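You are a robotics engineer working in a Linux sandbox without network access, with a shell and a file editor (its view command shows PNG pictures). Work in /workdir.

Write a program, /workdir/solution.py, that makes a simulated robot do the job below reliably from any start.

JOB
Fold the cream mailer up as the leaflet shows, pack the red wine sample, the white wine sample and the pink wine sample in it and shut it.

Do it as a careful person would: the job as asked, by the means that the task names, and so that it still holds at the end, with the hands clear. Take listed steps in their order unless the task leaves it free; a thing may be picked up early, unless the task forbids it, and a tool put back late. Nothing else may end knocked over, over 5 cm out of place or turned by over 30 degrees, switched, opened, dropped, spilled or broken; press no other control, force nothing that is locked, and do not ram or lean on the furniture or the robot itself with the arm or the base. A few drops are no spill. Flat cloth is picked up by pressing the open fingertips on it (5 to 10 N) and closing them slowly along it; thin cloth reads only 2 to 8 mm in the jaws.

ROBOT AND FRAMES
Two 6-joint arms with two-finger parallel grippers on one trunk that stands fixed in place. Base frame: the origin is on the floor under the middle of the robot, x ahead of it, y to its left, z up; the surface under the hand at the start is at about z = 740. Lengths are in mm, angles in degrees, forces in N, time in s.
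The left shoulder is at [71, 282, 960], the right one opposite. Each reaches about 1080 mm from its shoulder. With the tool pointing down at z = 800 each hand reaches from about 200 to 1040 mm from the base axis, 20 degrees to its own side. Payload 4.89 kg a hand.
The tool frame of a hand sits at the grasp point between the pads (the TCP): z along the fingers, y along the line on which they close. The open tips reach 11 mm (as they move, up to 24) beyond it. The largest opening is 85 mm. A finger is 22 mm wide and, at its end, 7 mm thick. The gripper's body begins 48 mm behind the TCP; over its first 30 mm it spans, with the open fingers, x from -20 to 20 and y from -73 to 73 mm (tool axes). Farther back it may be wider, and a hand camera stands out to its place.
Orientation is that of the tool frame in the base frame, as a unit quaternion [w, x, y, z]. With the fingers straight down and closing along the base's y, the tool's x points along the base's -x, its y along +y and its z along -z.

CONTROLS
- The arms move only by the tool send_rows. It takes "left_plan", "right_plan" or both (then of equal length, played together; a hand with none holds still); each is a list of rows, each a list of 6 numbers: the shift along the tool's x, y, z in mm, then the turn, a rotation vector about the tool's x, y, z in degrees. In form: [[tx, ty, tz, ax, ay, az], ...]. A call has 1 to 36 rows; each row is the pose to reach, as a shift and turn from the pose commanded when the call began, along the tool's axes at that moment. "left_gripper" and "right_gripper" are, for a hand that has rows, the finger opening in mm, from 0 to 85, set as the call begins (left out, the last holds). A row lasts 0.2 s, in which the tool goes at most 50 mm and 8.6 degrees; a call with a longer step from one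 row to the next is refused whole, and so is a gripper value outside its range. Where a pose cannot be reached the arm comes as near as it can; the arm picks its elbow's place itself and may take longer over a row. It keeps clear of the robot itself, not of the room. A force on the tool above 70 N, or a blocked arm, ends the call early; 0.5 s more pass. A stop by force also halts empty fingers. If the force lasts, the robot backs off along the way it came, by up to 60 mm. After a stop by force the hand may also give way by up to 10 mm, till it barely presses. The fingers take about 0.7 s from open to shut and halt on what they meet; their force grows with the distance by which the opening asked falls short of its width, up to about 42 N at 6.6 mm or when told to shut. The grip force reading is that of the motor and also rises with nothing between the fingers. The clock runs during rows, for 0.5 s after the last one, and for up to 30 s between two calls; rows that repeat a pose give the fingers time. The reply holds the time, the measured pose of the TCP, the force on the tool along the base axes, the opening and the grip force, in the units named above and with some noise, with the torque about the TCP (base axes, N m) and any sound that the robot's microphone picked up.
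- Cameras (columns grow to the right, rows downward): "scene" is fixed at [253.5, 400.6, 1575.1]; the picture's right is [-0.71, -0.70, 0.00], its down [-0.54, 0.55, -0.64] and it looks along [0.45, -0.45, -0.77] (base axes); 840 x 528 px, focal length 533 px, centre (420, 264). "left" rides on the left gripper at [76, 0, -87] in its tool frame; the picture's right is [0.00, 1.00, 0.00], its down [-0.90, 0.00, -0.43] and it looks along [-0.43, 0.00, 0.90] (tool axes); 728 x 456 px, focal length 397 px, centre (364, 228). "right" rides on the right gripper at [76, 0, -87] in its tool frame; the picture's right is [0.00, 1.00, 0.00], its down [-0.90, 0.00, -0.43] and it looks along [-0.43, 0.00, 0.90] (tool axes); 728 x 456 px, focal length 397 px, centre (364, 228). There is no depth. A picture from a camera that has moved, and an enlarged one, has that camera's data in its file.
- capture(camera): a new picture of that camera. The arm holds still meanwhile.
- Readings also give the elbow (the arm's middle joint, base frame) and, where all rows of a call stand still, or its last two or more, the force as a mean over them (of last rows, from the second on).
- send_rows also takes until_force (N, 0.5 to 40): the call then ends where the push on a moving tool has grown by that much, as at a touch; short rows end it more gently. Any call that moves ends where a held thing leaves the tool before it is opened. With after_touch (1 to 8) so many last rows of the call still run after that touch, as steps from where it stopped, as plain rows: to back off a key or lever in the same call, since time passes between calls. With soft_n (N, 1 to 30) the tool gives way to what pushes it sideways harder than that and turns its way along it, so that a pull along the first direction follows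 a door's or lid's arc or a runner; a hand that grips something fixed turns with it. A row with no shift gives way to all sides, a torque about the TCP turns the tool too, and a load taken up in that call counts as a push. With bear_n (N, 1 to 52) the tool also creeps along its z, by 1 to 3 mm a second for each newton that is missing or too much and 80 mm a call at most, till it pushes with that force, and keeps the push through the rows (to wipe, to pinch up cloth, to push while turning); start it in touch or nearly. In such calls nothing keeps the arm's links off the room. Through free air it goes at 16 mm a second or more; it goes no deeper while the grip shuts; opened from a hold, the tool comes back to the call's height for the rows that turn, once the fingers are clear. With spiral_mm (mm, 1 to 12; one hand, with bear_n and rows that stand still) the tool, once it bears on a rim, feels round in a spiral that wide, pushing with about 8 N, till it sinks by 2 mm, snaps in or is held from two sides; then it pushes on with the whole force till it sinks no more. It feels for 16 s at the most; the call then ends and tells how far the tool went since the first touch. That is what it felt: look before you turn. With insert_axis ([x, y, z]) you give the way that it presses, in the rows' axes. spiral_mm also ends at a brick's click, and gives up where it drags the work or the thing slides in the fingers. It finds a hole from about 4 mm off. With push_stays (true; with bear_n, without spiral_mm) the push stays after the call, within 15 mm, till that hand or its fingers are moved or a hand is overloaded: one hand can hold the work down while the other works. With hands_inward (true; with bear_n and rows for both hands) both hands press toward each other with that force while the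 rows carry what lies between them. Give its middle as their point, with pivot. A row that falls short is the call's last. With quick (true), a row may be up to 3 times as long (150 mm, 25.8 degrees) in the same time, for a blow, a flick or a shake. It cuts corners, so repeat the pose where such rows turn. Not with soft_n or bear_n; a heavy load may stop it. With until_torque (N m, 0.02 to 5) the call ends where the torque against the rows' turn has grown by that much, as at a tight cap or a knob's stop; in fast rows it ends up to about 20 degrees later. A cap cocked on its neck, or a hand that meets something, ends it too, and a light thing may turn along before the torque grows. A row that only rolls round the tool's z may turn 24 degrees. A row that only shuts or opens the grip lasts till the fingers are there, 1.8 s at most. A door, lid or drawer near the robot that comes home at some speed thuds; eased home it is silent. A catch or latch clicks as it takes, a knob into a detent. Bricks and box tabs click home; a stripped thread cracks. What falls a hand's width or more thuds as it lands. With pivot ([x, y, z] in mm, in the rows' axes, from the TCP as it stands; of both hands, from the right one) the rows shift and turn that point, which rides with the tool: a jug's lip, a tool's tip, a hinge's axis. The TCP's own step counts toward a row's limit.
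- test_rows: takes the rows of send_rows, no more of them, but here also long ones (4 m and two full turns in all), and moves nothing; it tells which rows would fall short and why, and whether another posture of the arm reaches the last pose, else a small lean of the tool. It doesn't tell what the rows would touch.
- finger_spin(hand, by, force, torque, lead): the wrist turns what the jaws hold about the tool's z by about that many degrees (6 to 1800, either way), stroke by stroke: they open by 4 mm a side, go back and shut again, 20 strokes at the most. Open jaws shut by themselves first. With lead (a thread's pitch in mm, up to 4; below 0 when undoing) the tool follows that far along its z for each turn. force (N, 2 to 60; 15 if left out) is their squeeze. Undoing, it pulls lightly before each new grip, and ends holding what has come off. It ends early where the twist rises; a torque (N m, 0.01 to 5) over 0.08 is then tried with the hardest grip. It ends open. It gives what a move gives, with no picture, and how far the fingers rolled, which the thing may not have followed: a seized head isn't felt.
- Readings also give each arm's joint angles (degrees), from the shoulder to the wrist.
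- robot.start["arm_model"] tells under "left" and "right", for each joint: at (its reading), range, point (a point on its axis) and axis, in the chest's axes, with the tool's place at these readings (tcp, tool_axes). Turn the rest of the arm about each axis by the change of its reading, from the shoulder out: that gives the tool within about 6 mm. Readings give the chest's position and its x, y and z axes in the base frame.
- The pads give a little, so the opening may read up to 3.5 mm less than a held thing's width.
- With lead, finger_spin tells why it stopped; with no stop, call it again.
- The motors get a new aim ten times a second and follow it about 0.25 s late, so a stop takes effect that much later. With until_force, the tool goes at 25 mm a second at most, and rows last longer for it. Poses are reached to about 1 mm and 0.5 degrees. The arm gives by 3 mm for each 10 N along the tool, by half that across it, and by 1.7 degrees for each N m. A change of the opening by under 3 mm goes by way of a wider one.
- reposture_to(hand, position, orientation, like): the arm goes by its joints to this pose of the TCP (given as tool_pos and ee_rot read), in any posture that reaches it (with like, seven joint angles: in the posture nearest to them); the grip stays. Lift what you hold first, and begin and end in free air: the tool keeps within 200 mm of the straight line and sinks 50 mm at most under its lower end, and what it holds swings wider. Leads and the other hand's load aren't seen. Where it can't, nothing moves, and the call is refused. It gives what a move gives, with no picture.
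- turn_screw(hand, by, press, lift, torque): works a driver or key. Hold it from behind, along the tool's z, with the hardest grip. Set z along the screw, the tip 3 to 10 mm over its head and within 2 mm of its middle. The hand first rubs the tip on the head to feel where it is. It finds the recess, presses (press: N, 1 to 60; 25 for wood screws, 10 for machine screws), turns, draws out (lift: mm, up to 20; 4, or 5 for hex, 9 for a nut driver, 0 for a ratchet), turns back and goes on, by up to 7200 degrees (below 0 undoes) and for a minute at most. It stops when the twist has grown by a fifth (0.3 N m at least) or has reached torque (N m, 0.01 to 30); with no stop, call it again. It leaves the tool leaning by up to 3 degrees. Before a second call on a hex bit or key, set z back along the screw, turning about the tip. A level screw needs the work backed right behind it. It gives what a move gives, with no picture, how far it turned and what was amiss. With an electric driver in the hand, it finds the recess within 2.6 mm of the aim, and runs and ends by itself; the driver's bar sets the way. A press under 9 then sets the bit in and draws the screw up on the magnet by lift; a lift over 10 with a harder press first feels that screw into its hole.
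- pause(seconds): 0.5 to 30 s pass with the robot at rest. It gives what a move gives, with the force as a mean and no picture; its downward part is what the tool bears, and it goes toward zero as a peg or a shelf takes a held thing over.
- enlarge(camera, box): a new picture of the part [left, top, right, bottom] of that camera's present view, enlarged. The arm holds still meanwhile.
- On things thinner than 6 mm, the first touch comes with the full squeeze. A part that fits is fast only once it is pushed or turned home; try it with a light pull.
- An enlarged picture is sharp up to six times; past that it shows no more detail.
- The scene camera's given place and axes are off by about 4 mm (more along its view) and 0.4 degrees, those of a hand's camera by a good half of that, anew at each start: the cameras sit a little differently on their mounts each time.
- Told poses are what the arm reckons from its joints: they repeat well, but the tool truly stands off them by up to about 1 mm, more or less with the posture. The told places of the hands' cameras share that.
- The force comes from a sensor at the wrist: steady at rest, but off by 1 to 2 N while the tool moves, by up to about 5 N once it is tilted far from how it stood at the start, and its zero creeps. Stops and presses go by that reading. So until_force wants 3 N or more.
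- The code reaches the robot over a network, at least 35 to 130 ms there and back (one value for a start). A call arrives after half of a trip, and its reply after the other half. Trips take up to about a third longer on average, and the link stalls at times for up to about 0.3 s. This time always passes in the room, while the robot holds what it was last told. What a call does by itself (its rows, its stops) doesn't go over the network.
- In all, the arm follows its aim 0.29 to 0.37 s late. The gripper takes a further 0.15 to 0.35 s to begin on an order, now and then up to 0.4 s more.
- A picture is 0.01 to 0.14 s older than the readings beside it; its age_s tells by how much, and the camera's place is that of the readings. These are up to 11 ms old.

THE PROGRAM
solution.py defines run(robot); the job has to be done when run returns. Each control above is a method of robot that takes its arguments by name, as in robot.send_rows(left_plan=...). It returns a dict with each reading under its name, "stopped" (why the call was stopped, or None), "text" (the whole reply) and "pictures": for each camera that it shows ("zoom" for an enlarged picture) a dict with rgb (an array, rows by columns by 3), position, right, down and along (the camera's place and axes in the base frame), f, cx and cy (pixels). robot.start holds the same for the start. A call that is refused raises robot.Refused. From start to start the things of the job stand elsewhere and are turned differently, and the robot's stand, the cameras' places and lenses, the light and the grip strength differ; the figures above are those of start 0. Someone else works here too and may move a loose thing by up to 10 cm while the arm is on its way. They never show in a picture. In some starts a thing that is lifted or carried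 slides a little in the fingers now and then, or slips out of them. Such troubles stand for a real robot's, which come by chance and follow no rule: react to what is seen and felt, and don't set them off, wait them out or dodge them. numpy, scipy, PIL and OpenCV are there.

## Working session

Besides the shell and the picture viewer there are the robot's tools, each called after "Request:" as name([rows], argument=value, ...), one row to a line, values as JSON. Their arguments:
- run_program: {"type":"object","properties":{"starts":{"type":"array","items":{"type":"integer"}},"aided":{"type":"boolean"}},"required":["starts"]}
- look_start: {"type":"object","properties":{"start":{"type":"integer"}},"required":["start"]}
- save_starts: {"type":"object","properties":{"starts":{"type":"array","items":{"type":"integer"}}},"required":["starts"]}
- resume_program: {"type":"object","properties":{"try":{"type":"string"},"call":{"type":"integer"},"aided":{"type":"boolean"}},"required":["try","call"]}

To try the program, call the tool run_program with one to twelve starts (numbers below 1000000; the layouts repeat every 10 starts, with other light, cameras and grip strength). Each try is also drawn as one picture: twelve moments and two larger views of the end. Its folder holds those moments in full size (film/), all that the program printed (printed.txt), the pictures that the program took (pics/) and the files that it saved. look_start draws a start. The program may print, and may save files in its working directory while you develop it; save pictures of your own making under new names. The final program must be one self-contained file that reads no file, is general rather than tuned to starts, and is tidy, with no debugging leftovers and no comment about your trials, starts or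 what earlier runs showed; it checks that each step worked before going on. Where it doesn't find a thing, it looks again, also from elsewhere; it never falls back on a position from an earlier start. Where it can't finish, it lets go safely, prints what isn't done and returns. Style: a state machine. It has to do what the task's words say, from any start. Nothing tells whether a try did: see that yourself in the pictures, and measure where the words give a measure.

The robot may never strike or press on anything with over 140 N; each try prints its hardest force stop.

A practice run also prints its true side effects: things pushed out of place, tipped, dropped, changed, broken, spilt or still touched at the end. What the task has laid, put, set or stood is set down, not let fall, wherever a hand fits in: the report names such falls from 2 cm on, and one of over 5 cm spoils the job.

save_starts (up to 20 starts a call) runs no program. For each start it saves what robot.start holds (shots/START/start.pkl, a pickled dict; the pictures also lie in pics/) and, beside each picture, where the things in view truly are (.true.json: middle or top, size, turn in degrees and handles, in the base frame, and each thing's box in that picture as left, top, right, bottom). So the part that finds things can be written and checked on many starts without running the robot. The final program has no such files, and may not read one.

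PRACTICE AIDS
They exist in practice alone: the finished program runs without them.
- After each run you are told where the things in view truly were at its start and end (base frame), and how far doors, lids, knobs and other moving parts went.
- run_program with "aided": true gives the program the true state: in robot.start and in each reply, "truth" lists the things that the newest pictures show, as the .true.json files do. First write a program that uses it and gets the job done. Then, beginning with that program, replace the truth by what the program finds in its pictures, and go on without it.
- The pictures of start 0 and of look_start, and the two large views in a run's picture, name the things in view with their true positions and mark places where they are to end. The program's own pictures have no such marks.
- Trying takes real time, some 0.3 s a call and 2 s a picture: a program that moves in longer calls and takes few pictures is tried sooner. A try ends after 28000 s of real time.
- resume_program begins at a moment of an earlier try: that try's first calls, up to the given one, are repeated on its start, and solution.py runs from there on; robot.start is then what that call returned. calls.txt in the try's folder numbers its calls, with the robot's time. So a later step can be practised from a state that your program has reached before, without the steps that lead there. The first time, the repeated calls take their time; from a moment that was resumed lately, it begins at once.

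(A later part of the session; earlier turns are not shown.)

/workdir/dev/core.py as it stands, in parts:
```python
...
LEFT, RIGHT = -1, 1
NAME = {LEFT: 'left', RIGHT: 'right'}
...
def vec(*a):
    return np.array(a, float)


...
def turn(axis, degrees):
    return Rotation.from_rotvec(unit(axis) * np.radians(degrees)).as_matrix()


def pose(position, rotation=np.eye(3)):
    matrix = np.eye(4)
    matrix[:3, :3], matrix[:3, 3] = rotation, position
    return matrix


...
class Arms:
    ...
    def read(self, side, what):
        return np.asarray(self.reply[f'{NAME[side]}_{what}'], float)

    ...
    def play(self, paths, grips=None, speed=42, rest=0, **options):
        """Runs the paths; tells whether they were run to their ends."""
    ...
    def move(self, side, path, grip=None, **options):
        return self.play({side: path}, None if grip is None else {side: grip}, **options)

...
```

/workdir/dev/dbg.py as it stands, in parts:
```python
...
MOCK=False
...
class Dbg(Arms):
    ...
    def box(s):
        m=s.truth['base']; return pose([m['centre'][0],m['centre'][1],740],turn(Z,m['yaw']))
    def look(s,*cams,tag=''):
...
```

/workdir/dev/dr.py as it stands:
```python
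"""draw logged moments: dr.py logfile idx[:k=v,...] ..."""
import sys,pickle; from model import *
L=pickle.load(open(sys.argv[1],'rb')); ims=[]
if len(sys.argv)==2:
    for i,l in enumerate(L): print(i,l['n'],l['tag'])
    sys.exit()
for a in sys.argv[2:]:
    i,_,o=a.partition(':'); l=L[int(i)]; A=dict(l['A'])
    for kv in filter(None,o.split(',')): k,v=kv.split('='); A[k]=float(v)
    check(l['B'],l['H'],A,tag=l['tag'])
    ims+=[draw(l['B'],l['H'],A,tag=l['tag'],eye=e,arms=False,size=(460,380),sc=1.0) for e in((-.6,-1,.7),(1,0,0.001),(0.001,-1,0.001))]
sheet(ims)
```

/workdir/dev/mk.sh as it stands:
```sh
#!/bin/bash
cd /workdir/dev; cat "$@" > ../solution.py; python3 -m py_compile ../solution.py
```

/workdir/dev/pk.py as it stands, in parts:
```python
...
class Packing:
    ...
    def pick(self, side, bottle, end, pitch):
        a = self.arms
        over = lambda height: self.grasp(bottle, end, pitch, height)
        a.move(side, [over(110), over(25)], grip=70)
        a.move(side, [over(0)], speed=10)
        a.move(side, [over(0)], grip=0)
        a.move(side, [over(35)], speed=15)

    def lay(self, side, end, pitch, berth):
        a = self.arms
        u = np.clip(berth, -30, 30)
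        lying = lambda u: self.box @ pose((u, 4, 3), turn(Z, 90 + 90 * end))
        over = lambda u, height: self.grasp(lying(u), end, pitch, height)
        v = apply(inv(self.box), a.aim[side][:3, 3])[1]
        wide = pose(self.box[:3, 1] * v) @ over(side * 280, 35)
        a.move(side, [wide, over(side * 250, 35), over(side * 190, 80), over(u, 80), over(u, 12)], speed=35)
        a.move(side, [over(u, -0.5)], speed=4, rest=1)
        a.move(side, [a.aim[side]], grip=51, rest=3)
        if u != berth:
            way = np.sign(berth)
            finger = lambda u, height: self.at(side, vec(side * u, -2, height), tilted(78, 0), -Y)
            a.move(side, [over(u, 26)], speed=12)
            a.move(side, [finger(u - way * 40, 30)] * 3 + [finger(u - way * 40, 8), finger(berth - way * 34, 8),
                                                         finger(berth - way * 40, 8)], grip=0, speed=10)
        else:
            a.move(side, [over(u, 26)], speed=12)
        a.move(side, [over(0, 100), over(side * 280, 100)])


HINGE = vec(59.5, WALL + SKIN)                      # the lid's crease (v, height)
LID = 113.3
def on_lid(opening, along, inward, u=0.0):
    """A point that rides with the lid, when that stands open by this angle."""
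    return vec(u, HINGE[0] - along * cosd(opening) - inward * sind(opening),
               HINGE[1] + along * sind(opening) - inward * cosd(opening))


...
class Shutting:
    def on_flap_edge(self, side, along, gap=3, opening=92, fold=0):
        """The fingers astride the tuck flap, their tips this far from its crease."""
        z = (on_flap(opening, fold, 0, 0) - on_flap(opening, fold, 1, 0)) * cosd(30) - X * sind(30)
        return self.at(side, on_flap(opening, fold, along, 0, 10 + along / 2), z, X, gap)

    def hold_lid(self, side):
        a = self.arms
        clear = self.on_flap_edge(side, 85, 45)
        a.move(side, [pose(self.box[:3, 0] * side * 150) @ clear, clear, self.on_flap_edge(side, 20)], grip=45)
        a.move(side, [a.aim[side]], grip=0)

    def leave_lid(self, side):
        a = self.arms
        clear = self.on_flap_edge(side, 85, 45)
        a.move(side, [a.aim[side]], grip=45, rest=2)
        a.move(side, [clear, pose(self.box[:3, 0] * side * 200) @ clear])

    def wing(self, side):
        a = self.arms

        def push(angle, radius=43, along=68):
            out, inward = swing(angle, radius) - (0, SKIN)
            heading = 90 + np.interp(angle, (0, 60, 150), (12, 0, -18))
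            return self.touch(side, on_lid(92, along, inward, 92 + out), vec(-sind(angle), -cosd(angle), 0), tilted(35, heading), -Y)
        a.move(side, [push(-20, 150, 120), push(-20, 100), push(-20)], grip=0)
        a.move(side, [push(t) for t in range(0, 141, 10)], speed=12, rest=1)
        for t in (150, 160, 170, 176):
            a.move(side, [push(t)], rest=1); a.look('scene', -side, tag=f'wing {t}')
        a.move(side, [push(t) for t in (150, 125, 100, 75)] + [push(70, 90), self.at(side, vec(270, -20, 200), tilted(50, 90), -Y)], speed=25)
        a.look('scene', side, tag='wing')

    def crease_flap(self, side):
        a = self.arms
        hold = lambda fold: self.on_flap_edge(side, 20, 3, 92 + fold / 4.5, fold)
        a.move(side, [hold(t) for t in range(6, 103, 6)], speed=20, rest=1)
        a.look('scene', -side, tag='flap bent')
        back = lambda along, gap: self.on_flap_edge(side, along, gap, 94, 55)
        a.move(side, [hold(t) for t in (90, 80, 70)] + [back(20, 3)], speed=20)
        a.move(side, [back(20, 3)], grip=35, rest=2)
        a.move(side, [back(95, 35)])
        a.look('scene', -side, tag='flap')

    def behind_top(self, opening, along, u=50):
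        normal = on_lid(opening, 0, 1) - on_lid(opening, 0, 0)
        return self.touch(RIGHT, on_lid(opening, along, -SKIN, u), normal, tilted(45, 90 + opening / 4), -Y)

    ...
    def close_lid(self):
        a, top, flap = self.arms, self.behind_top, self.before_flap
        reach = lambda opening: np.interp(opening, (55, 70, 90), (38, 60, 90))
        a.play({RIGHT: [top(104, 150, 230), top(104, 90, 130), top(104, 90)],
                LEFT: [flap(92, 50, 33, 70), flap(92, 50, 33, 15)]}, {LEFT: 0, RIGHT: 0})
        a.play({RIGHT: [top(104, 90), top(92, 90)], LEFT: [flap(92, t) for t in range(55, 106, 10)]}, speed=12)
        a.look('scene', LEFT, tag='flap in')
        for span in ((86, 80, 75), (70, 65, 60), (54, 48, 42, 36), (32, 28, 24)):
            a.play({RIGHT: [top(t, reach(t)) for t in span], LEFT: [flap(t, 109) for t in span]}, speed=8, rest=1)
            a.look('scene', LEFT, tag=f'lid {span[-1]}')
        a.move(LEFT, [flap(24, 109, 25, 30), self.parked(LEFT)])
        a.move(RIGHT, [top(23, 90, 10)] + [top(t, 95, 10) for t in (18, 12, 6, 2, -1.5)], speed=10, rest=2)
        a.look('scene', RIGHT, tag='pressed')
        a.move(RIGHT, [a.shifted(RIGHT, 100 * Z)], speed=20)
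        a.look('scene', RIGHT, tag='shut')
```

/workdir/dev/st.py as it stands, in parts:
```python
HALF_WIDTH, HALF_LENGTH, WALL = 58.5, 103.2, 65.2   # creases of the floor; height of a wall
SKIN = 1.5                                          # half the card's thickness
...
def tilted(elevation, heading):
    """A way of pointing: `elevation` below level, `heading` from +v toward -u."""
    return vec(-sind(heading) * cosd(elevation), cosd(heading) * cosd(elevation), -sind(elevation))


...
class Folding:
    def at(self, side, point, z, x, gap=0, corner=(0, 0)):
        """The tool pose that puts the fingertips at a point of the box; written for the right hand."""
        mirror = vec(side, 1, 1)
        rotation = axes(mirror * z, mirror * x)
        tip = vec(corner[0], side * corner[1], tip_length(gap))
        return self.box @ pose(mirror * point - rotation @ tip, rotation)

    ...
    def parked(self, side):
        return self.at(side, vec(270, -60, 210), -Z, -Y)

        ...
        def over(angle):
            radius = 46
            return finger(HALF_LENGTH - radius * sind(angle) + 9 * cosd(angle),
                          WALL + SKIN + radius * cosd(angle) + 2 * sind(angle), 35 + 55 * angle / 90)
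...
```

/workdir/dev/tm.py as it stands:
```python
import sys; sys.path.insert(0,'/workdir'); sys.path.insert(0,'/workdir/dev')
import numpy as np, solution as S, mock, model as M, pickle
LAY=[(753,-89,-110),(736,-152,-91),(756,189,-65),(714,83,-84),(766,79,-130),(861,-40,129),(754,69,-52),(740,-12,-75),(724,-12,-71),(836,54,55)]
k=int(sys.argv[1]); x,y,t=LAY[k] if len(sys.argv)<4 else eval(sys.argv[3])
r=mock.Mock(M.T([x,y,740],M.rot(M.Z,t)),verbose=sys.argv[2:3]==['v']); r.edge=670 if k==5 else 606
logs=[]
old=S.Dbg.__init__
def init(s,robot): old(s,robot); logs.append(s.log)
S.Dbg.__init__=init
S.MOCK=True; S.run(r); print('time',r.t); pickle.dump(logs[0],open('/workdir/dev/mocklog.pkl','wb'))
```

View /workdir/runs/024_start3/film.png

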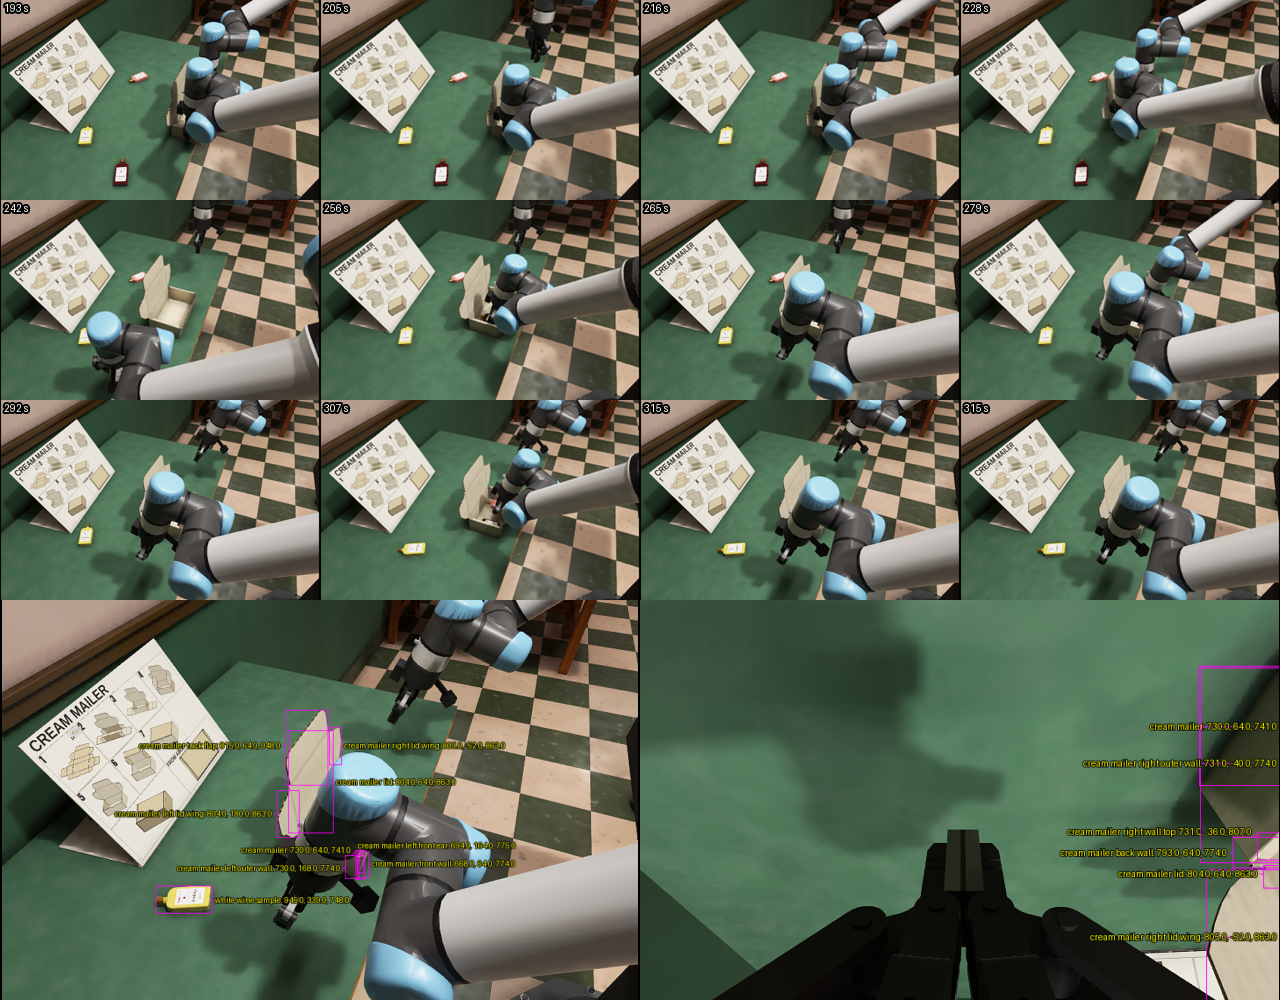

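```bash
cd /workdir/dev; python3 - <<'EOF'
s=open('pk.py').read()
s=s.replace("HINGE = vec(59.5, WALL + SKIN)                      # the lid's crease (v, height)","HINGE = vec(65.0, 66.3)                             # the lid's crease (v, height): the back wall leans out a little\nUPRIGHT = 97")
s=s.replace("opening=92, fold=0","opening=UPRIGHT, fold=0").replace("on_lid(92, along","on_lid(UPRIGHT, along").replace("92 + fold / 4.5","UPRIGHT + fold / 5.5").replace("gap, 94, 55","gap, UPRIGHT + 2, 55")
s=s.replace("top(104,","top(110,").replace("flap(92,","flap(UPRIGHT,").replace("top(92, 90)","top(UPRIGHT, 90)").replace("((86, 80, 75)","((92, 86, 80, 75)")
open('pk.py','w').write(s)
EOF
cat > r3.py <<'EOF'

class Job(Folding,Packing,Shutting): pass
def run(robot):
    f=Job(); a=f.arms=Dbg(robot); f.edge=606
    a.look('scene'); a.B=f.box=a.box()
    if MOCK: a.play({s:[f.at(s,vec(280,0,110),-Z,-Y)] for s in NAME})
    b=pose([945,339,740],turn(Z,-63)); f.pick(LEFT,b,-1,12); f.lay(LEFT,-1,12,0); a.look('scene',LEFT,tag='packed')
    a.move(RIGHT,[f.at(RIGHT,vec(280,0,220),tilted(60,90),-Y)])
    f.hold_lid(RIGHT); f.wing(LEFT); f.leave_lid(RIGHT); f.hold_lid(LEFT); f.wing(RIGHT); f.crease_flap(LEFT); f.close_lid()
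EOF
./mk.sh core.py dbg.py st.py pk.py r3.py; python3 tm.py 3 q "(730,62,-90)" | cut -c1-110 | sed 's/(\[np.*//' | grep -v LOOK; tail -1 ../runs/024_start3/calls.txt
```

```text
#63 t=74 left+right 16rows D=818 q5=48 q6=80 dq=26 gg=92 aa=148 tab=140 arm=219 q3=107 <<<< UNREACH10
#64 t=76 left+right 8rows D=812 q5=47 q6=12 dq=12 gg=72 aa=127 tab=140 arm=219 q3=81 <<<<
time 93.00000000000001
171 315.2 s capture
```

```bash
cd /workdir/dev; sed -i 's/tilted(45, 90 + opening \/ 4)/tilted(50 - opening \/ 5, 90 + opening \/ 6)/' pk.py; ./mk.sh core.py dbg.py st.py pk.py r3.py; python3 tm.py 3 q "(730,62,-90)" | cut -c1-110 | sed 's/(\[np.*//' | grep -v LOOK;  B=fw=84,bw=84,low=90,row=90,lwt=90,rwt=90,liw=90,riw=90,lfe=90,rfe=90,lbe=90,rbe=90;  python3 dr.py mocklog.pkl | tr '\n' ';'; python3 dr.py mocklog.pkl 12:$B,llw=85,rlw=85,lid=-19,tf=102 14:$B,llw=85,rlw=85,lid=-1,tf=105 15:$B,llw=85,rlw=85,lid=21,tf=109 16:$B,llw=90,rlw=90,lid=36,tf=109 18:$B,llw=90,rlw=90,lid=72,tf=109
```

```text
#63 t=74 left+right 16rows D=802 q5=31 q6=80 dq=13 gg=103 aa=181 tab=128 arm=178 q3=107 <<<<
time 93.00000000000001
0 1 ;1 13 packed;2 21 wing 150;3 24 wing 160;4 27 wing 170;5 30 wing 176;6 33 wing;7 42 wing 150;8 45 wing 160;9 48 wing 170;10 51 wing 176;11 54 wing;12 57 flap bent;13 62 flap;14 66 flap in;15 69 lid 75;16 72 lid 60;17 75 lid 36;18 78 lid 24;19 82 pressed;20 85 shut;flap bent | l D547 q[  7  54  96 227  67  88] tf:pad-1.4 | r D573 q[ -8  27  91 111  50  11] | grips 285 arms 325
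flap in | l D624 q[ 13  35  81 135  86  11] tf:pad-1.0 | r D749 q[ 5 60 47 90 32 12] lid:spr-0.9 tf:spr-0.4 rlw:spr1.2 | grips 74 arms 149
lid 75 | l D542 q[ 14  30  97 154  85  10] tf:pad-0.8 | r D703 q[  6  54  61 107  35   3] lid:pad-0.6 rlw:spr5.2 | grips 80 arms 161
lid 60 | l D486 q[ 14  30 107 171  84   9] tf:pad-0.7 | r D687 q[  7  54  66 116  38  -2] lid:pad0.1 | grips 92 arms 180
lid 24 | l D413 q[ 13  42 119 213  81   7] fw:pad3.0 tf:pad0.4 | r D657 q[  9  51  73 129  45 -10] lid:pad0.4 | grips 103 arms 189
```

```bash
cd /workdir/dev; sed -i 's/tilted(50 - opening \/ 5, 90 + opening \/ 6)/tilted(50 - opening \/ 5, 90 + opening \/ 4.5)/; s/def behind_top(self, opening, along, u=50)/def behind_top(self, opening, along, u=60)/' pk.py; ./mk.sh core.py dbg.py st.py pk.py r3.py; python3 tm.py 3 q "(730,62,-90)" | cut -c1-110 | sed 's/(\[np.*//' | grep -v LOOK
```

```text
#63 t=74 left+right 16rows D=832 q5=34 q6=80 dq=18 gg=110 aa=190 tab=128 arm=178 q3=107 <<<< UNREACH10 UNREACH
#64 t=76 left+right 8rows D=811 q5=34 q6=25 dq=14 gg=83 aa=157 tab=128 arm=178 q3=81 <<<<
time 93.20000000000002
```

Request:
resume_program(try="024_start3", call=171, aided=true)

```text
start 3: the program ran to its end; ended at 407 s after 65 calls; force stops 0; side effects: white wine sample was let fall 2 cm into its place; picture: runs/025_start3/film.png
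truly, at the start (base frame, mm): cream mailer middle [714.0, 83.0, 741.0], turned -84.0 degrees; red wine sample middle [801.0, 374.0, 748.0], turned -155.0 degrees; cream mailer inside top [718.0, 84.0, 743.0], turned -84.0 degrees; white wine sample middle [1004.0, 289.0, 748.0], turned -152.0 degrees; pink wine sample middle [980.0, -104.0, 748.0], turned -32.0 degrees; cream mailer left front ear middle [611.0, 198.0, 741.0], turned to -0.0 degrees (shut 90.0, open 0.0); cream mailer left inner wall middle [691.0, 289.0, 741.0], turned to 0.0 degrees (shut 90.0, open 0.0); cream mailer left wall top middle [695.0, 254.0, 741.0], turned to 0.0 degrees (shut 90.0, open 0.0); cream mailer left outer wall middle [699.0, 218.0, 741.0], turned to -0.0 degrees (shut 90.0, open 0.0); cream mailer right front ear middle [639.0, -52.0, 741.0], turned to -0.0 degrees (shut 90.0, open 0.0); cream mailer right inner wall middle [737.0, -123.0, 741.0], turned to 0.0 degrees (shut 90.0, open 0.0); cream mailer right wall top middle [734.0, -88.0, 741.0], turned to 0.0 degrees (shut 90.0, open 0.0); cream mailer front wall middle [624.0, 73.0, 741.0], turned to 0.0 degrees (shut 90.0, open 0.0); cream mailer left back ear middle [789.0, 218.0, 741.0], turned to 0.0 degrees (shut 90.0, open 0.0); cream mailer right outer wall middle [730.0, -52.0, 741.0], turned to -0.0 degrees (shut 90.0, open 0.0); cream mailer right back ear middle [818.0, -32.0, 741.0], turned to 0.0 degrees (shut 90.0, open 0.0)
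truly, at the end (base frame, mm): cream mailer middle [641.0, -75.0, 741.0], turned -73.0 degrees; red wine sample middle [627.0, -14.0, 751.0], turned -74.0 degrees; cream mailer inside top [645.0, -74.0, 743.0], turned -73.0 degrees; white wine sample middle [654.0, -141.0, 768.0], turned -88.0 degrees; pink wine sample middle [664.0, -133.0, 751.0], turned -72.0 degrees; cream mailer tuck flap middle [697.0, -58.0, 942.0], turned to 43.7 degrees (shut 90.0, open 0.0); cream mailer lid middle [709.0, -54.0, 863.0], turned to 1.0 degrees (shut 90.0, open 0.0); cream mailer left lid wing middle [660.0, 24.0, 865.0], turned to 96.1 degrees (shut 90.0, open 0.0); cream mailer right lid wing middle [713.0, -146.0, 866.0], turned to 96.4 degrees (shut 90.0, open 0.0); cream mailer right wall top middle [671.0, -171.0, 807.0], turned to 80.4 degrees (shut 90.0, open 0.0); cream mailer left wall top middle [611.0, 21.0, 807.0], turned to 80.4 degrees (shut 90.0, open 0.0); cream mailer right back ear middle [705.0, -160.0, 775.0], turned to 89.5 degrees (shut 90.0, open 0.0); cream mailer back wall middle [700.0, -57.0, 774.0], turned to 83.5 degrees (shut 90.0, open 0.0); cream mailer right outer wall middle [672.0, -174.0, 774.0], turned to 89.6 degrees (shut 90.0, open 0.0); cream mailer left back ear middle [646.0, 31.0, 775.0], turned to 89.5 degrees (shut 90.0, open 0.0); cream mailer right inner wall middle [670.0, -167.0, 776.0], turned to 98.9 degrees (shut 90.0, open 0.0)
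truly, parts that move: cream mailer left front ear turns from 90 (shut) to 0 (open) degrees: -0 at the start, -0 to 89.5 on the way, 89.5 at the end; cream mailer left inner wall turns from 90 (shut) to 0 (open) degrees: 0 at the start, 0 to 98.9 on the way, 98.9 at the end; cream mailer left wall top turns from 90 (shut) to 0 (open) degrees: 0 at the start, 0 to 80.4 on the way, 80.4 at the end; cream mailer left outer wall turns from 90 (shut) to 0 (open) degrees: -0 at the start, -0 to 89.6 on the way, 89.6 at the end; cream mailer right front ear turns from 90 (shut) to 0 (open) degrees: -0 at the start, -0 to 89.5 on the way, 89.5 at the end; cream mailer right inner wall turns from 90 (shut) to 0 (open) degrees: 0 at the start, 0 to 98.9 on the way, 98.9 at the end; cream mailer right wall top turns from 90 (shut) to 0 (open) degrees: 0 at the start, 0 to 80.4 on the way, 80.4 at the end; cream mailer front wall turns from 90 (shut) to 0 (open) degrees: 0 at the start, 0 to 83.4 on the way, 83.4 at the end
4] g45.0 
#37 t=379.0 (114) | l[-21.2  81.4 197.9] F[-0.6  0.4  0.9] g2.8 | r[128.4  99.8 134. ] F[0.2 1.2 1.3] g0.0 
#38 t=383.2 (125) | l[-21.6  81.1 197.6] F[-3.   0.9  0.9] g3.1 | r[ 62.5  33.8 130.5] F[ 0.7 -0.2  0.6] g0.0 
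#39 t=384.3 (128) | l[-21.5  81.1 197.5] F[-2.2  0.9  1. ] g2.8 | r[ 57.2  39.7 129.4] F[ 0.1 -0.   1.2] g0.0 
#41 LOOK wing 150 bw=83 fw=83 lid=-1 llw=96 lwt=80 rbe=90 rfe=90 riw=99 rlw=149 row=90 rwt=80 tf=0 ([616.0, -82.0, 742.0], -73.0, 0)
#42 t=385.8 (135) | l[-21.4  81.2 197.5] F[-2.4  0.7  0.9] g2.8 | r[ 52.7  45.7 130.7] F[-0.1 -0.2  1.1] g0.0 
#44 LOOK wing 160 bw=83 fw=83 lid=-1 llw=96 lwt=80 rfe=90 riw=99 rlw=158 row=90 rwt=80 tf=0 ([617.0, -82.0, 742.0], -73.0, 0)
#45 t=387.2 (140) | l[-21.4  81.2 197.5] F[-1.9  1.1  0.9] g2.8 | r[ 49.1  53.1 131.4] F[-0.2 -0.4  0.8] g0.0 
#47 LOOK wing 170 bw=83 fw=83 lid=-1 llw=96 lwt=80 rfe=90 riw=99 rlw=169 row=90 rwt=80 tf=0 ([617.0, -82.0, 742.0], -73.0, 0)
#48 t=388.9 (146) | l[-21.7  81.9 197.7] F[-2.8  2.5  1.1] g2.8 | r[ 47.8  57.6 131.6] F[ 0.7 -1.8  0.7] g0.0 
#50 LOOK wing 176 bw=83 fw=83 lid=0 llw=96 lwt=80 rfe=90 riw=99 rlw=172 row=90 rwt=80 tf=-1 ([620.0, -81.0, 742.0], -73.0, 0)
#51 t=392.5 (158) | l[-21.1  81.1 197.8] F[-1.2  0.6  0.7] g2.8 | r[270.3 -20.4 199.9] F[-0.9  0.8  1. ] g0.0 
#53 LOOK wing bw=83 lbe=90 lfe=90 lid=1 liw=99 llw=96 low=90 lwt=80 rlw=96 rwt=80 tf=-2 ([621.0, -81.0, 742.0], -73.0, 0)
#54 t=397.2 (172) | l[-22.   93.7 182. ] F[-1.6  0.1 17.5] g3.1 | r[269.8 -20.9 200.3] F[-0.5  0.6  1.3] g0.0 
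#56 LOOK flap bent bw=83 lbe=90 lfe=90 lid=0 liw=99 llw=96 low=90 lwt=80 rlw=96 rwt=80 tf=87 ([645.0, -73.0, 743.0], -73.0, 2)
#57 t=399.8 (180) | l[-21.5  68.6 192.3] F[-1.5  1.1  2.7] g2.8 | r[269.9 -20.5 200. ] F[-0.9  0.3  1.1] g0.0 
#58 t=401.6 (183) | l[-22.   67.7 192.1] F[-1.1 -0.3 -0.5] g34.7 | r[270.  -20.5 199.9] F[-0.8  0.5  0.9] g0.0 
#59 t=402.7 (185) | l[-57.9  14.6 244. ] F[-1.4 -0.  -1. ] g34.7 | r[269.9 -20.6 200.1] F[-0.2  1.1  0.6] g0.0 
#61 LOOK flap fw=83 lbe=90 lfe=90 lid=1 liw=99 llw=96 low=90 lwt=80 rlw=96 rwt=80 tf=44 ([641.0, -75.0, 741.0], -73.0, 0)
#62 t=406.9 (191) | l[-38.7 110.9 253.3] F[-0.3  0.1  0.3] g0.0 | r[235.  103.5 199.2] F[-0.4  1.1  1.5] g0.0 ['right hand out of reach, approached as far as the arm can: row 10 (row 10: joint 3 at its end (1 is at the shoulder); short by 11.0 mm and 2.0 degrees']
#65 LOOK ABORT bw=84 lbe=90 lid=1 llw=96 lwt=80 rbe=90 riw=99 rlw=96 row=90 rwt=80 tf=44 ([641.0, -75.0, 741.0], -73.0, 0)
```

```bash
cd /workdir; cut -c1-230 runs/025_start3/printed.txt | head -32
```

```text
#1 LOOK  bw=83 lbe=90 lid=-0 llw=0 lwt=80 rbe=90 rfe=90 riw=99 rlw=1 row=90 rwt=80 tf=-0 ([618.0, -81.0, 741.0], -73.0, 0)
#2 t=320.6 (5) | l[-304.9  425.4   35.7] F[-0.4  0.3  0.2] g70.1 | r[160.   64.1 106.4] F[-0.1  0.8  0. ] g0.0 
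#3 t=322.0 (7) | l[-304.7  425.    10.4] F[-0.4  0.2  0.7] g70.1 | r[160.1  64.2 106.4] F[-0.1  1.  -0.3] g0.0 
#4 t=323.5 (9) | l[-304.9  426.5    2.5] F[-0.2  0.4 -0.3] g0.0 | r[160.1  64.2 106.4] F[-0.3  0.8 -0.3] g0.0 
#5 t=324.9 (11) | l[-304.7  426.7   37.3] F[-0.5  0.5 -0.3] g0.0 | r[160.   64.2 106.4] F[-0.1  1.2 -0.4] g0.0 
#6 t=330.8 (19) | l[-0.4 -4.7 16.9] F[-0.9  0.5  0.4] g0.0 | r[159.9  64.3 106.5] F[ 0.1  0.9 -0.3] g0.0 
#7 t=332.6 (21) | l[-0.5 -4.7  4.7] F[-0.5  0.6  1.6] g0.0 | r[159.9  64.3 106.5] F[ 0.   0.7 -0.4] g0.0 
#8 t=334.9 (25) | l[-0.6 -5.5  7.5] F[-0.2 -0.2 -0.3] g51.1 | r[159.9  64.3 106.5] F[0.1 0.5 0.1] g0.0 
#9 t=336.3 (27) | l[-0.7 -5.5 34.1] F[-0.5  0.4 -0.3] g51.1 | r[159.9  64.3 106.5] F[0.5 0.4 0.2] g0.0 
#10 t=338.9 (30) | l[-280.1   -5.9  109.9] F[-0.5  0.4 -0.2] g51.1 | r[159.9  64.3 106.4] F[-0.5  0.5  0.1] g0.0 
#12 LOOK packed bw=83 lid=-0 llw=0 lwt=80 rbe=90 rfe=90 riw=99 rlw=1 row=90 rwt=80 tf=-0 ([618.0, -81.0, 741.0], -73.0, 0)
#13 t=341.2 (34) | l[-279.4   -5.6  108.9] F[0.2 0.3 0. ] g51.1 | r[280.   -0.4 220.7] F[-0.7  0.6  1.2] g0.0 
#14 t=345.4 (38) | l[-279.9   -5.8  109. ] F[-0.2  0.4  0.1] g51.1 | r[ 20.9  81.4 200.9] F[-0.2  0.4  1.3] g45.3 
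#15 t=347.2 (41) | l[-279.8   -5.8  108.9] F[-0.4  0.4  0.3] g51.1 | r[ 19.7  81.2 198.4] F[-0.4  1.2  1.3] g2.8 
#16 t=351.2 (50) | l[-128.5  100.5  133.5] F[-1.2  0.1  1.1] g0.0 | r[ 19.8  81.2 198.4] F[0.2 0.7 0.8] g2.8 
#17 t=355.4 (61) | l[-63.4  33.9 130.3] F[-3.4 -1.3  0.7] g0.0 | r[ 20.5  80.5 198.3] F[1.4 1.  1.3] g3.1 
#18 t=356.5 (63) | l[-58.1  39.7 129.8] F[-2.7 -1.9  0.5] g0.0 | r[ 20.5  80.6 198.4] F[1.1 1.2 0.7] g2.8 
#20 LOOK wing 150 bw=83 fw=83 lbe=90 lfe=90 lid=-1 liw=99 llw=148 low=90 lwt=80 rbe=90 riw=99 rlw=1 rwt=80 tf=1 ([617.0, -83.0, 742.0], -73.0, 0)
#21 t=358.1 (69) | l[-53.5  46.2 130.2] F[-2.  -1.7  0. ] g0.0 | r[ 20.4  80.6 198.4] F[0.6 1.6 1. ] g2.8 
#23 LOOK wing 160 bw=83 fw=83 lbe=90 lfe=90 lid=-1 liw=99 llw=159 low=90 lwt=80 rbe=90 rlw=1 rwt=80 tf=0 ([617.0, -82.0, 742.0], -73.0, 0)
#24 t=359.5 (74) | l[-49.9  53.4 130.8] F[-2.3 -1.3  0. ] g0.0 | r[ 20.4  80.6 198.3] F[0.3 1.1 1. ] g2.8 
#26 LOOK wing 170 bw=83 fw=83 lbe=90 lfe=90 lid=-0 liw=99 llw=169 low=90 lwt=80 rbe=90 rlw=1 rwt=80 tf=0 ([617.0, -82.0, 742.0], -73.0, 0)
#27 t=361.0 (80) | l[-48.7  57.5 131.2] F[-2.9 -3.7  0.5] g0.0 | r[ 20.5  81.5 198.5] F[1.2 3.1 1. ] g2.8 
#29 LOOK wing 176 bw=83 fw=83 lbe=90 lfe=90 lid=1 liw=99 llw=172 low=90 lwt=80 rbe=90 rlw=1 rwt=80 tf=-1 ([620.0, -81.0, 742.0], -74.0, 0)
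#30 t=364.8 (91) | l[-271.3  -20.8  199.8] F[-0.7  0.1  0.5] g0.0 | r[ 20.3  80.7 198.4] F[0.5 0.6 2.5] g2.8 
#32 LOOK wing bw=83 lbe=90 lid=1 llw=96 lwt=80 rbe=90 rfe=90 riw=99 rlw=1 row=90 rwt=80 tf=-1 ([620.0, -81.0, 741.0], -73.0, 0)
#33 t=367.1 (96) | l[-271.1  -20.6  199.7] F[-0.9 -0.1  0.4] g0.0 | r[ 21.5  80.9 200.5] F[-0.3  0.4  1.3] g45.0 
#34 t=369.2 (98) | l[-271.   -20.7  199.8] F[-0.9 -0.   0.6] g0.0 | r[252.4  88.5 263.3] F[-0.4  0.4  1. ] g45.0 
#35 t=373.4 (101) | l[-22.2  81.1 200.3] F[-1.   0.4  1.3] g45.6 | r[252.5  88.5 263.1] F[-0.6  1.1  1.2] g45.0 
#36 t=375.2 (104) | l[-21.4  81.1 197.9] F[-1.3  0.6  1.1] g2.8 | r[252.4  88.6 263. ] F[-0.2  0.8  1.4] g45.0 
#37 t=379.0 (114) | l[-21.2  81.4 197.9] F[-0.6  0.4  0.9] g2.8 | r[128.4  99.8 134. ] F[0.2 1.2 1.3] g0.0 
#38 t=383.2 (125) | l[-21.6  81.1 197.6] F[-3.   0.9  0.9] g3.1 | r[ 62.5  33.8 130.5] F[ 0.7 -0.2  0.6] g0.0 
```

View /workdir/runs/025_start3/film.png

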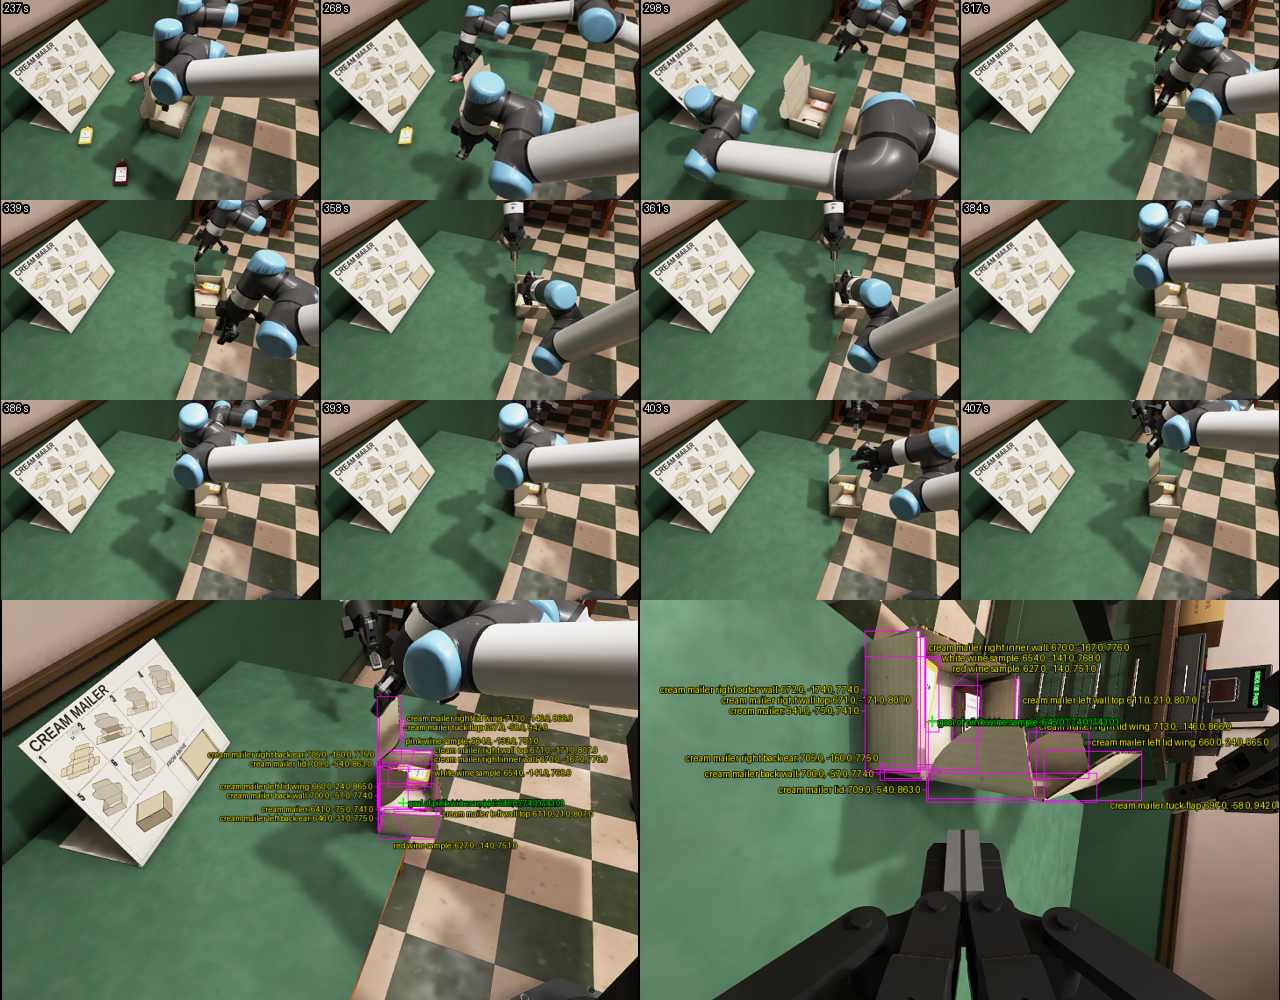

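```bash
cd /workdir/dev; python3 - <<'EOF'
s=open('pk.py').read()
s=s.replace("UPRIGHT + fold / 5.5","UPRIGHT")
s=s.replace('''        a.move(side, [push(t) for t in range(0, 141, 10)], speed=12, rest=1)
        for t in (150, 160, 170, 176):
            a.move(side, [push(t)], rest=1); a.look('scene', -side, tag=f'wing {t}')
''','''        a.move(side, [push(t) for t in [*range(0, 161, 10), 166]], speed=12, rest=1)
''')
s=s.replace("[hold(t) for t in range(6, 103, 6)]","[hold(t) for t in range(6, 97, 6)]").replace("(90, 80, 70)] + [back","(85, 70)] + [back").replace("UPRIGHT + 2, 55","UPRIGHT, 50")
s=s.replace("[top(110, 150, 230), top(110, 90, 130), top(110, 90)]","[top(105, 90, 230), top(105, 90, 130), top(105, 90)]").replace("top(110, 90), top(UPRIGHT","top(105, 90), top(UPRIGHT")
s=s.replace("[flap(UPRIGHT, 50, 33, 70), flap(UPRIGHT, 50, 33, 15)]","[flap(UPRIGHT, 48, 44, 70), flap(UPRIGHT, 48, 44, 12)]").replace("[flap(UPRIGHT, t) for t in range(55, 106, 10)]","[flap(UPRIGHT, t, 44) for t in range(50, 101, 10)]")
s=s.replace("[flap(t, 109) for t in span]","[flap(t, 102, np.interp(t, (35, 60), (28, 44))) for t in span]").replace("flap(24, 109, 25, 30)","flap(24, 102, 25, 30)")
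s=s.replace("a.move(side, [wide, over(side * 250, 35), over(side * 190, 80), over(u, 80), over(u, 12)], speed=35)","""a.carrying = True
        kept = a.move(side, [wide, over(side * 250, 35), over(side * 190, 80), over(u, 80), over(u, 12)], speed=35)
        a.carrying = False
        if not kept:
            return False""")
s=s.replace("        a.move(side, [over(0, 100), over(side * 280, 100)])","        return a.move(side, [over(0, 100), over(side * 280, 100)])")
open('pk.py','w').write(s)
EOF
cat > r3.py <<'EOF'

class Job(Folding,Packing,Shutting): pass
def run(robot):
    f=Job(); a=f.arms=Dbg(robot); f.edge=606
    a.look('scene'); a.B=f.box=a.box()
    if MOCK: a.play({s:[f.at(s,vec(280,0,110),-Z,-Y)] for s in NAME})
    b=pose([1004,289,740],turn(Z,-152)); f.pick(LEFT,b,-1,18)
    if not f.lay(LEFT,-1,18,0): a.move(LEFT,[f.parked(LEFT)])
    a.look('scene',LEFT,tag='packed'); a.B=f.box=a.box()
    a.move(RIGHT,[f.at(RIGHT,vec(280,0,220),tilted(60,90),-Y)])
    f.hold_lid(RIGHT); f.wing(LEFT); f.leave_lid(RIGHT);  a.B=f.box=a.box(); f.hold_lid(LEFT); f.wing(RIGHT); f.crease_flap(LEFT);  a.B=f.box=a.box(); f.close_lid()
EOF
./mk.sh core.py dbg.py st.py pk.py r3.py; python3 tm.py 3 q "(730,62,-90)" | cut -c1-110 | sed 's/(\[np.*//' | grep -v LOOK; sed -n 152,162p ../runs/024_start3/calls.txt
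```

```text
#3 t=5 left 12rows D=805 q5=73 q6=66 dq=17 gg=414 aa=404 tab=39 arm=144 q3=85 <<<<
time 88.20000000000002
152 278.9 s send_rows
153 280.6 s send_rows
154 282.6 s send_rows
155 283.9 s send_rows
156 287.7 s send_rows
157 291.4 s send_rows
158 291.5 s capture
159 291.7 s test_rows
160 294.6 s send_rows
161 296.1 s send_rows
162 298.2 s send_rows
```

Request:
resume_program(try="024_start3", call=158, aided=true)

```text
start 3: the program ran to its end; ended at 396 s after 60 calls; force stops 0; side effects: none; picture: runs/026_start3/film.png
truly, at the start (base frame, mm): cream mailer middle [714.0, 83.0, 741.0], turned -84.0 degrees; red wine sample middle [801.0, 374.0, 748.0], turned -155.0 degrees; cream mailer inside top [718.0, 84.0, 743.0], turned -84.0 degrees; white wine sample middle [1004.0, 289.0, 748.0], turned -152.0 degrees; pink wine sample middle [980.0, -104.0, 748.0], turned -32.0 degrees; cream mailer left front ear middle [611.0, 198.0, 741.0], turned to -0.0 degrees (shut 90.0, open 0.0); cream mailer left inner wall middle [691.0, 289.0, 741.0], turned to 0.0 degrees (shut 90.0, open 0.0); cream mailer left wall top middle [695.0, 254.0, 741.0], turned to 0.0 degrees (shut 90.0, open 0.0); cream mailer left outer wall middle [699.0, 218.0, 741.0], turned to -0.0 degrees (shut 90.0, open 0.0); cream mailer right front ear middle [639.0, -52.0, 741.0], turned to -0.0 degrees (shut 90.0, open 0.0); cream mailer right inner wall middle [737.0, -123.0, 741.0], turned to 0.0 degrees (shut 90.0, open 0.0); cream mailer right wall top middle [734.0, -88.0, 741.0], turned to 0.0 degrees (shut 90.0, open 0.0); cream mailer front wall middle [624.0, 73.0, 741.0], turned to 0.0 degrees (shut 90.0, open 0.0); cream mailer left back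 ear middle [789.0, 218.0, 741.0], turned to 0.0 degrees (shut 90.0, open 0.0); cream mailer right outer wall middle [730.0, -52.0, 741.0], turned to -0.0 degrees (shut 90.0, open 0.0); cream mailer right back ear middle [818.0, -32.0, 741.0], turned to 0.0 degrees (shut 90.0, open 0.0)
truly, at the end (base frame, mm): cream mailer middle [709.0, 94.0, 741.0], turned -102.0 degrees; cream mailer inside top [713.0, 93.0, 743.0], turned -102.0 degrees; pink wine sample middle [694.0, 31.0, 751.0], turned -102.0 degrees; cream mailer tuck flap middle [662.0, 104.0, 886.0], turned to 38.7 degrees (shut 90.0, open 0.0); cream mailer lid middle [731.0, 90.0, 845.0], turned to 51.5 degrees (shut 90.0, open 0.0); cream mailer right lid wing middle [695.0, 2.0, 828.0], turned to 88.0 degrees (shut 90.0, open 0.0); cream mailer right wall top middle [689.0, -4.0, 807.0], turned to 80.4 degrees (shut 90.0, open 0.0); cream mailer right inner wall middle [689.0, 0.0, 776.0], turned to 98.9 degrees (shut 90.0, open 0.0); cream mailer right back ear middle [723.0, -11.0, 775.0], turned to 89.5 degrees (shut 90.0, open 0.0); cream mailer right outer wall middle [688.0, -7.0, 774.0], turned to 89.6 degrees (shut 90.0, open 0.0); cream mailer back wall middle [769.0, 82.0, 774.0], turned to 85.4 degrees (shut 90.0, open 0.0); cream mailer left lid wing middle [733.0, 184.0, 828.0], turned to 88.0 degrees (shut 90.0, open 0.0); cream mailer front wall middle [648.0, 107.0, 774.0], turned to 83.4 degrees (shut 90.0, open 0.0); cream mailer left wall top middle [730.0, 192.0, 807.0], turned to 80.4 degrees (shut 90.0, open 0.0); cream mailer left inner wall middle [729.0, 189.0, 776.0], turned to 98.9 degrees (shut 90.0, open 0.0); cream mailer left outer wall middle [730.0, 196.0, 774.0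], turned to 89.6 degrees (shut 90.0, open 0.0)
truly, parts that move: cream mailer left front ear turns from 90 (shut) to 0 (open) degrees: -0 at the start, -0 to 89.5 on the way, 89.5 at the end; cream mailer left inner wall turns from 90 (shut) to 0 (open) degrees: 0 at the start, 0 to 98.9 on the way, 98.9 at the end; cream mailer left wall top turns from 90 (shut) to 0 (open) degrees: 0 at the start, 0 to 80.4 on the way, 80.4 at the end; cream mailer left outer wall turns from 90 (shut) to 0 (open) degrees: -0 at the start, -0 to 89.6 on the way, 89.6 at the end; cream mailer right front ear turns from 90 (shut) to 0 (open) degrees: -0 at the start, -0 to 89.5 on the way, 89.5 at the end; cream mailer right inner wall turns from 90 (shut) to 0 (open) degrees: 0 at the start, 0 to 98.9 on the way, 98.9 at the end; cream mailer right wall top turns from 90 (shut) to 0 (open) degrees: 0 at the start, 0 to 80.4 on the way, 80.4 at the end; cream mailer front wall turns from 90 (shut) to 0 (open) degrees: 0 at the start, 0 to 83.4 on the way, 83.4 at the end
ent bw=84 fw=83 lbe=90 lfe=90 lid=11 liw=99 llw=86 low=90 lwt=80 rlw=85 tf=84 ([752.0, 64.0, 741.0], -90.0, 0)
#33 t=365.2 (154) | l[-20.3  65.4 194.5] F[-1.   0.5  3.1] g2.8 | r[270.7 -20.3 200. ] F[-0.7  0.6  0.8] g0.0 
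#34 t=368.0 (160) | l[-20.9  64.4 195.3] F[-1.3 -0.7 -0.2] g34.7 | r[270.6 -20.2 200. ] F[-0.7  0.6  0.9] g0.0 
#35 t=369.2 (162) | l[-57.9  14.  248.1] F[-0.9 -0.5 -0.7] g34.7 | r[270.1 -20.  199.7] F[-0.8  0.2  1. ] g0.0 
#37 LOOK flap fw=83 lbe=90 lfe=90 lid=1 liw=99 llw=86 low=90 lwt=80 rlw=85 rwt=80 tf=42 ([752.0, 64.0, 741.0], -90.0, 0)
#38 t=373.6 (170) | l[-37.5  72.  224.8] F[-1.1  0.   0.5] g0.0 | r[ 59.   99.1 146.2] F[-0.8  1.3  1.6] g0.0 
#39 t=376.0 (174) | l[-31.4  43.1 184.5] F[-3.9 -0.5  6. ] g0.0 | r[ 58.3  87.2 151.7] F[-0.8  1.3  1.4] g0.0 
#41 LOOK flap in bw=84 lbe=90 lid=8 llw=86 lwt=80 rbe=90 riw=99 rlw=85 row=90 rwt=80 tf=88 ([752.0, 64.0, 741.0], -90.0, 0)
#42 t=378.8 (183) | l[-31.4  -5.3 160.1] F[-2.6 -1.7  4.2] g0.0 | r[ 55.9  59.8 133.6] F[-0.8  0.5  1.8] g0.0 
#44 LOOK lid 75 bw=84 lid=34 liw=99 llw=86 lwt=80 rbe=90 rfe=90 riw=99 rlw=85 row=90 rwt=80 tf=88 ([752.0, 64.0, 741.0], -90.0, 0)
#45 t=381.4 (191) | l[-30.6 -31.1 136.6] F[-1.9 -2.3  3.7] g0.0 | r[ 54.8  54.4 110.5] F[-0.6  0.8  1.4] g0.0 
#47 LOOK lid 60 bw=84 fw=83 lid=51 llw=88 lwt=80 rfe=90 riw=99 rlw=88 row=90 rwt=80 tf=81 ([752.0, 64.0, 741.0], -90.0, 0)
#48 t=384.2 (200) | l[-31.5 -48.6 101.7] F[-0.6 -2.1  2.1] g0.0 | r[54.7 45.6 93.6] F[-1.   1.   1.2] g0.0 
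#50 LOOK lid 36 bw=84 fw=83 lfe=90 lid=71 llw=88 lwt=80 rfe=90 riw=99 rlw=88 row=90 rwt=80 tf=69 ([757.0, 63.0, 741.0], -91.0, 0)
#51 t=386.6 (207) | l[-32.2 -55.   79. ] F[-1.2 -3.6  5.3] g0.0 | r[54.8 42.  86.8] F[-1.   0.5  1.1] g0.0 
#53 LOOK lid 24 bw=84 fw=83 lfe=90 lid=82 liw=99 llw=89 lwt=80 rfe=90 rlw=89 row=90 rwt=80 tf=62 ([757.0, 63.0, 741.0], -91.0, 0)
#54 t=389.5 (215) | l[-270.6  -60.4  210.7] F[-0.2  0.4  0.1] g0.0 | r[54.9 42.1 87.2] F[-0.7  0.4  4.1] g0.0 
#55 t=393.9 (226) | l[-270.3  -60.5  210.3] F[-0.3  0.4  0. ] g0.0 | r[  5.3 -29.5  73.9] F[-1.2  3.5 10.9] g0.0 
#57 LOOK pressed bw=85 fw=83 lbe=90 lfe=90 lid=90 liw=99 llw=89 low=90 lwt=80 rfe=90 riw=99 rlw=89 row=90 rwt=80 tf=32 ([709.0, 94.0, 741.0], -102.0, 0)
#58 t=396.0 (232) | l[-270.4  -60.4  210.1] F[-0.5  0.4  0.2] g0.0 | r[  5.  -31.7 169.1] F[-0.9 -0.1  0.5] g0.0 
#60 LOOK shut bw=85 fw=83 lfe=90 lid=52 liw=99 llw=88 low=90 lwt=80 rbe=90 riw=99 rlw=88 row=90 rwt=80 tf=39 ([709.0, 94.0, 741.0], -102.0, 0)
```

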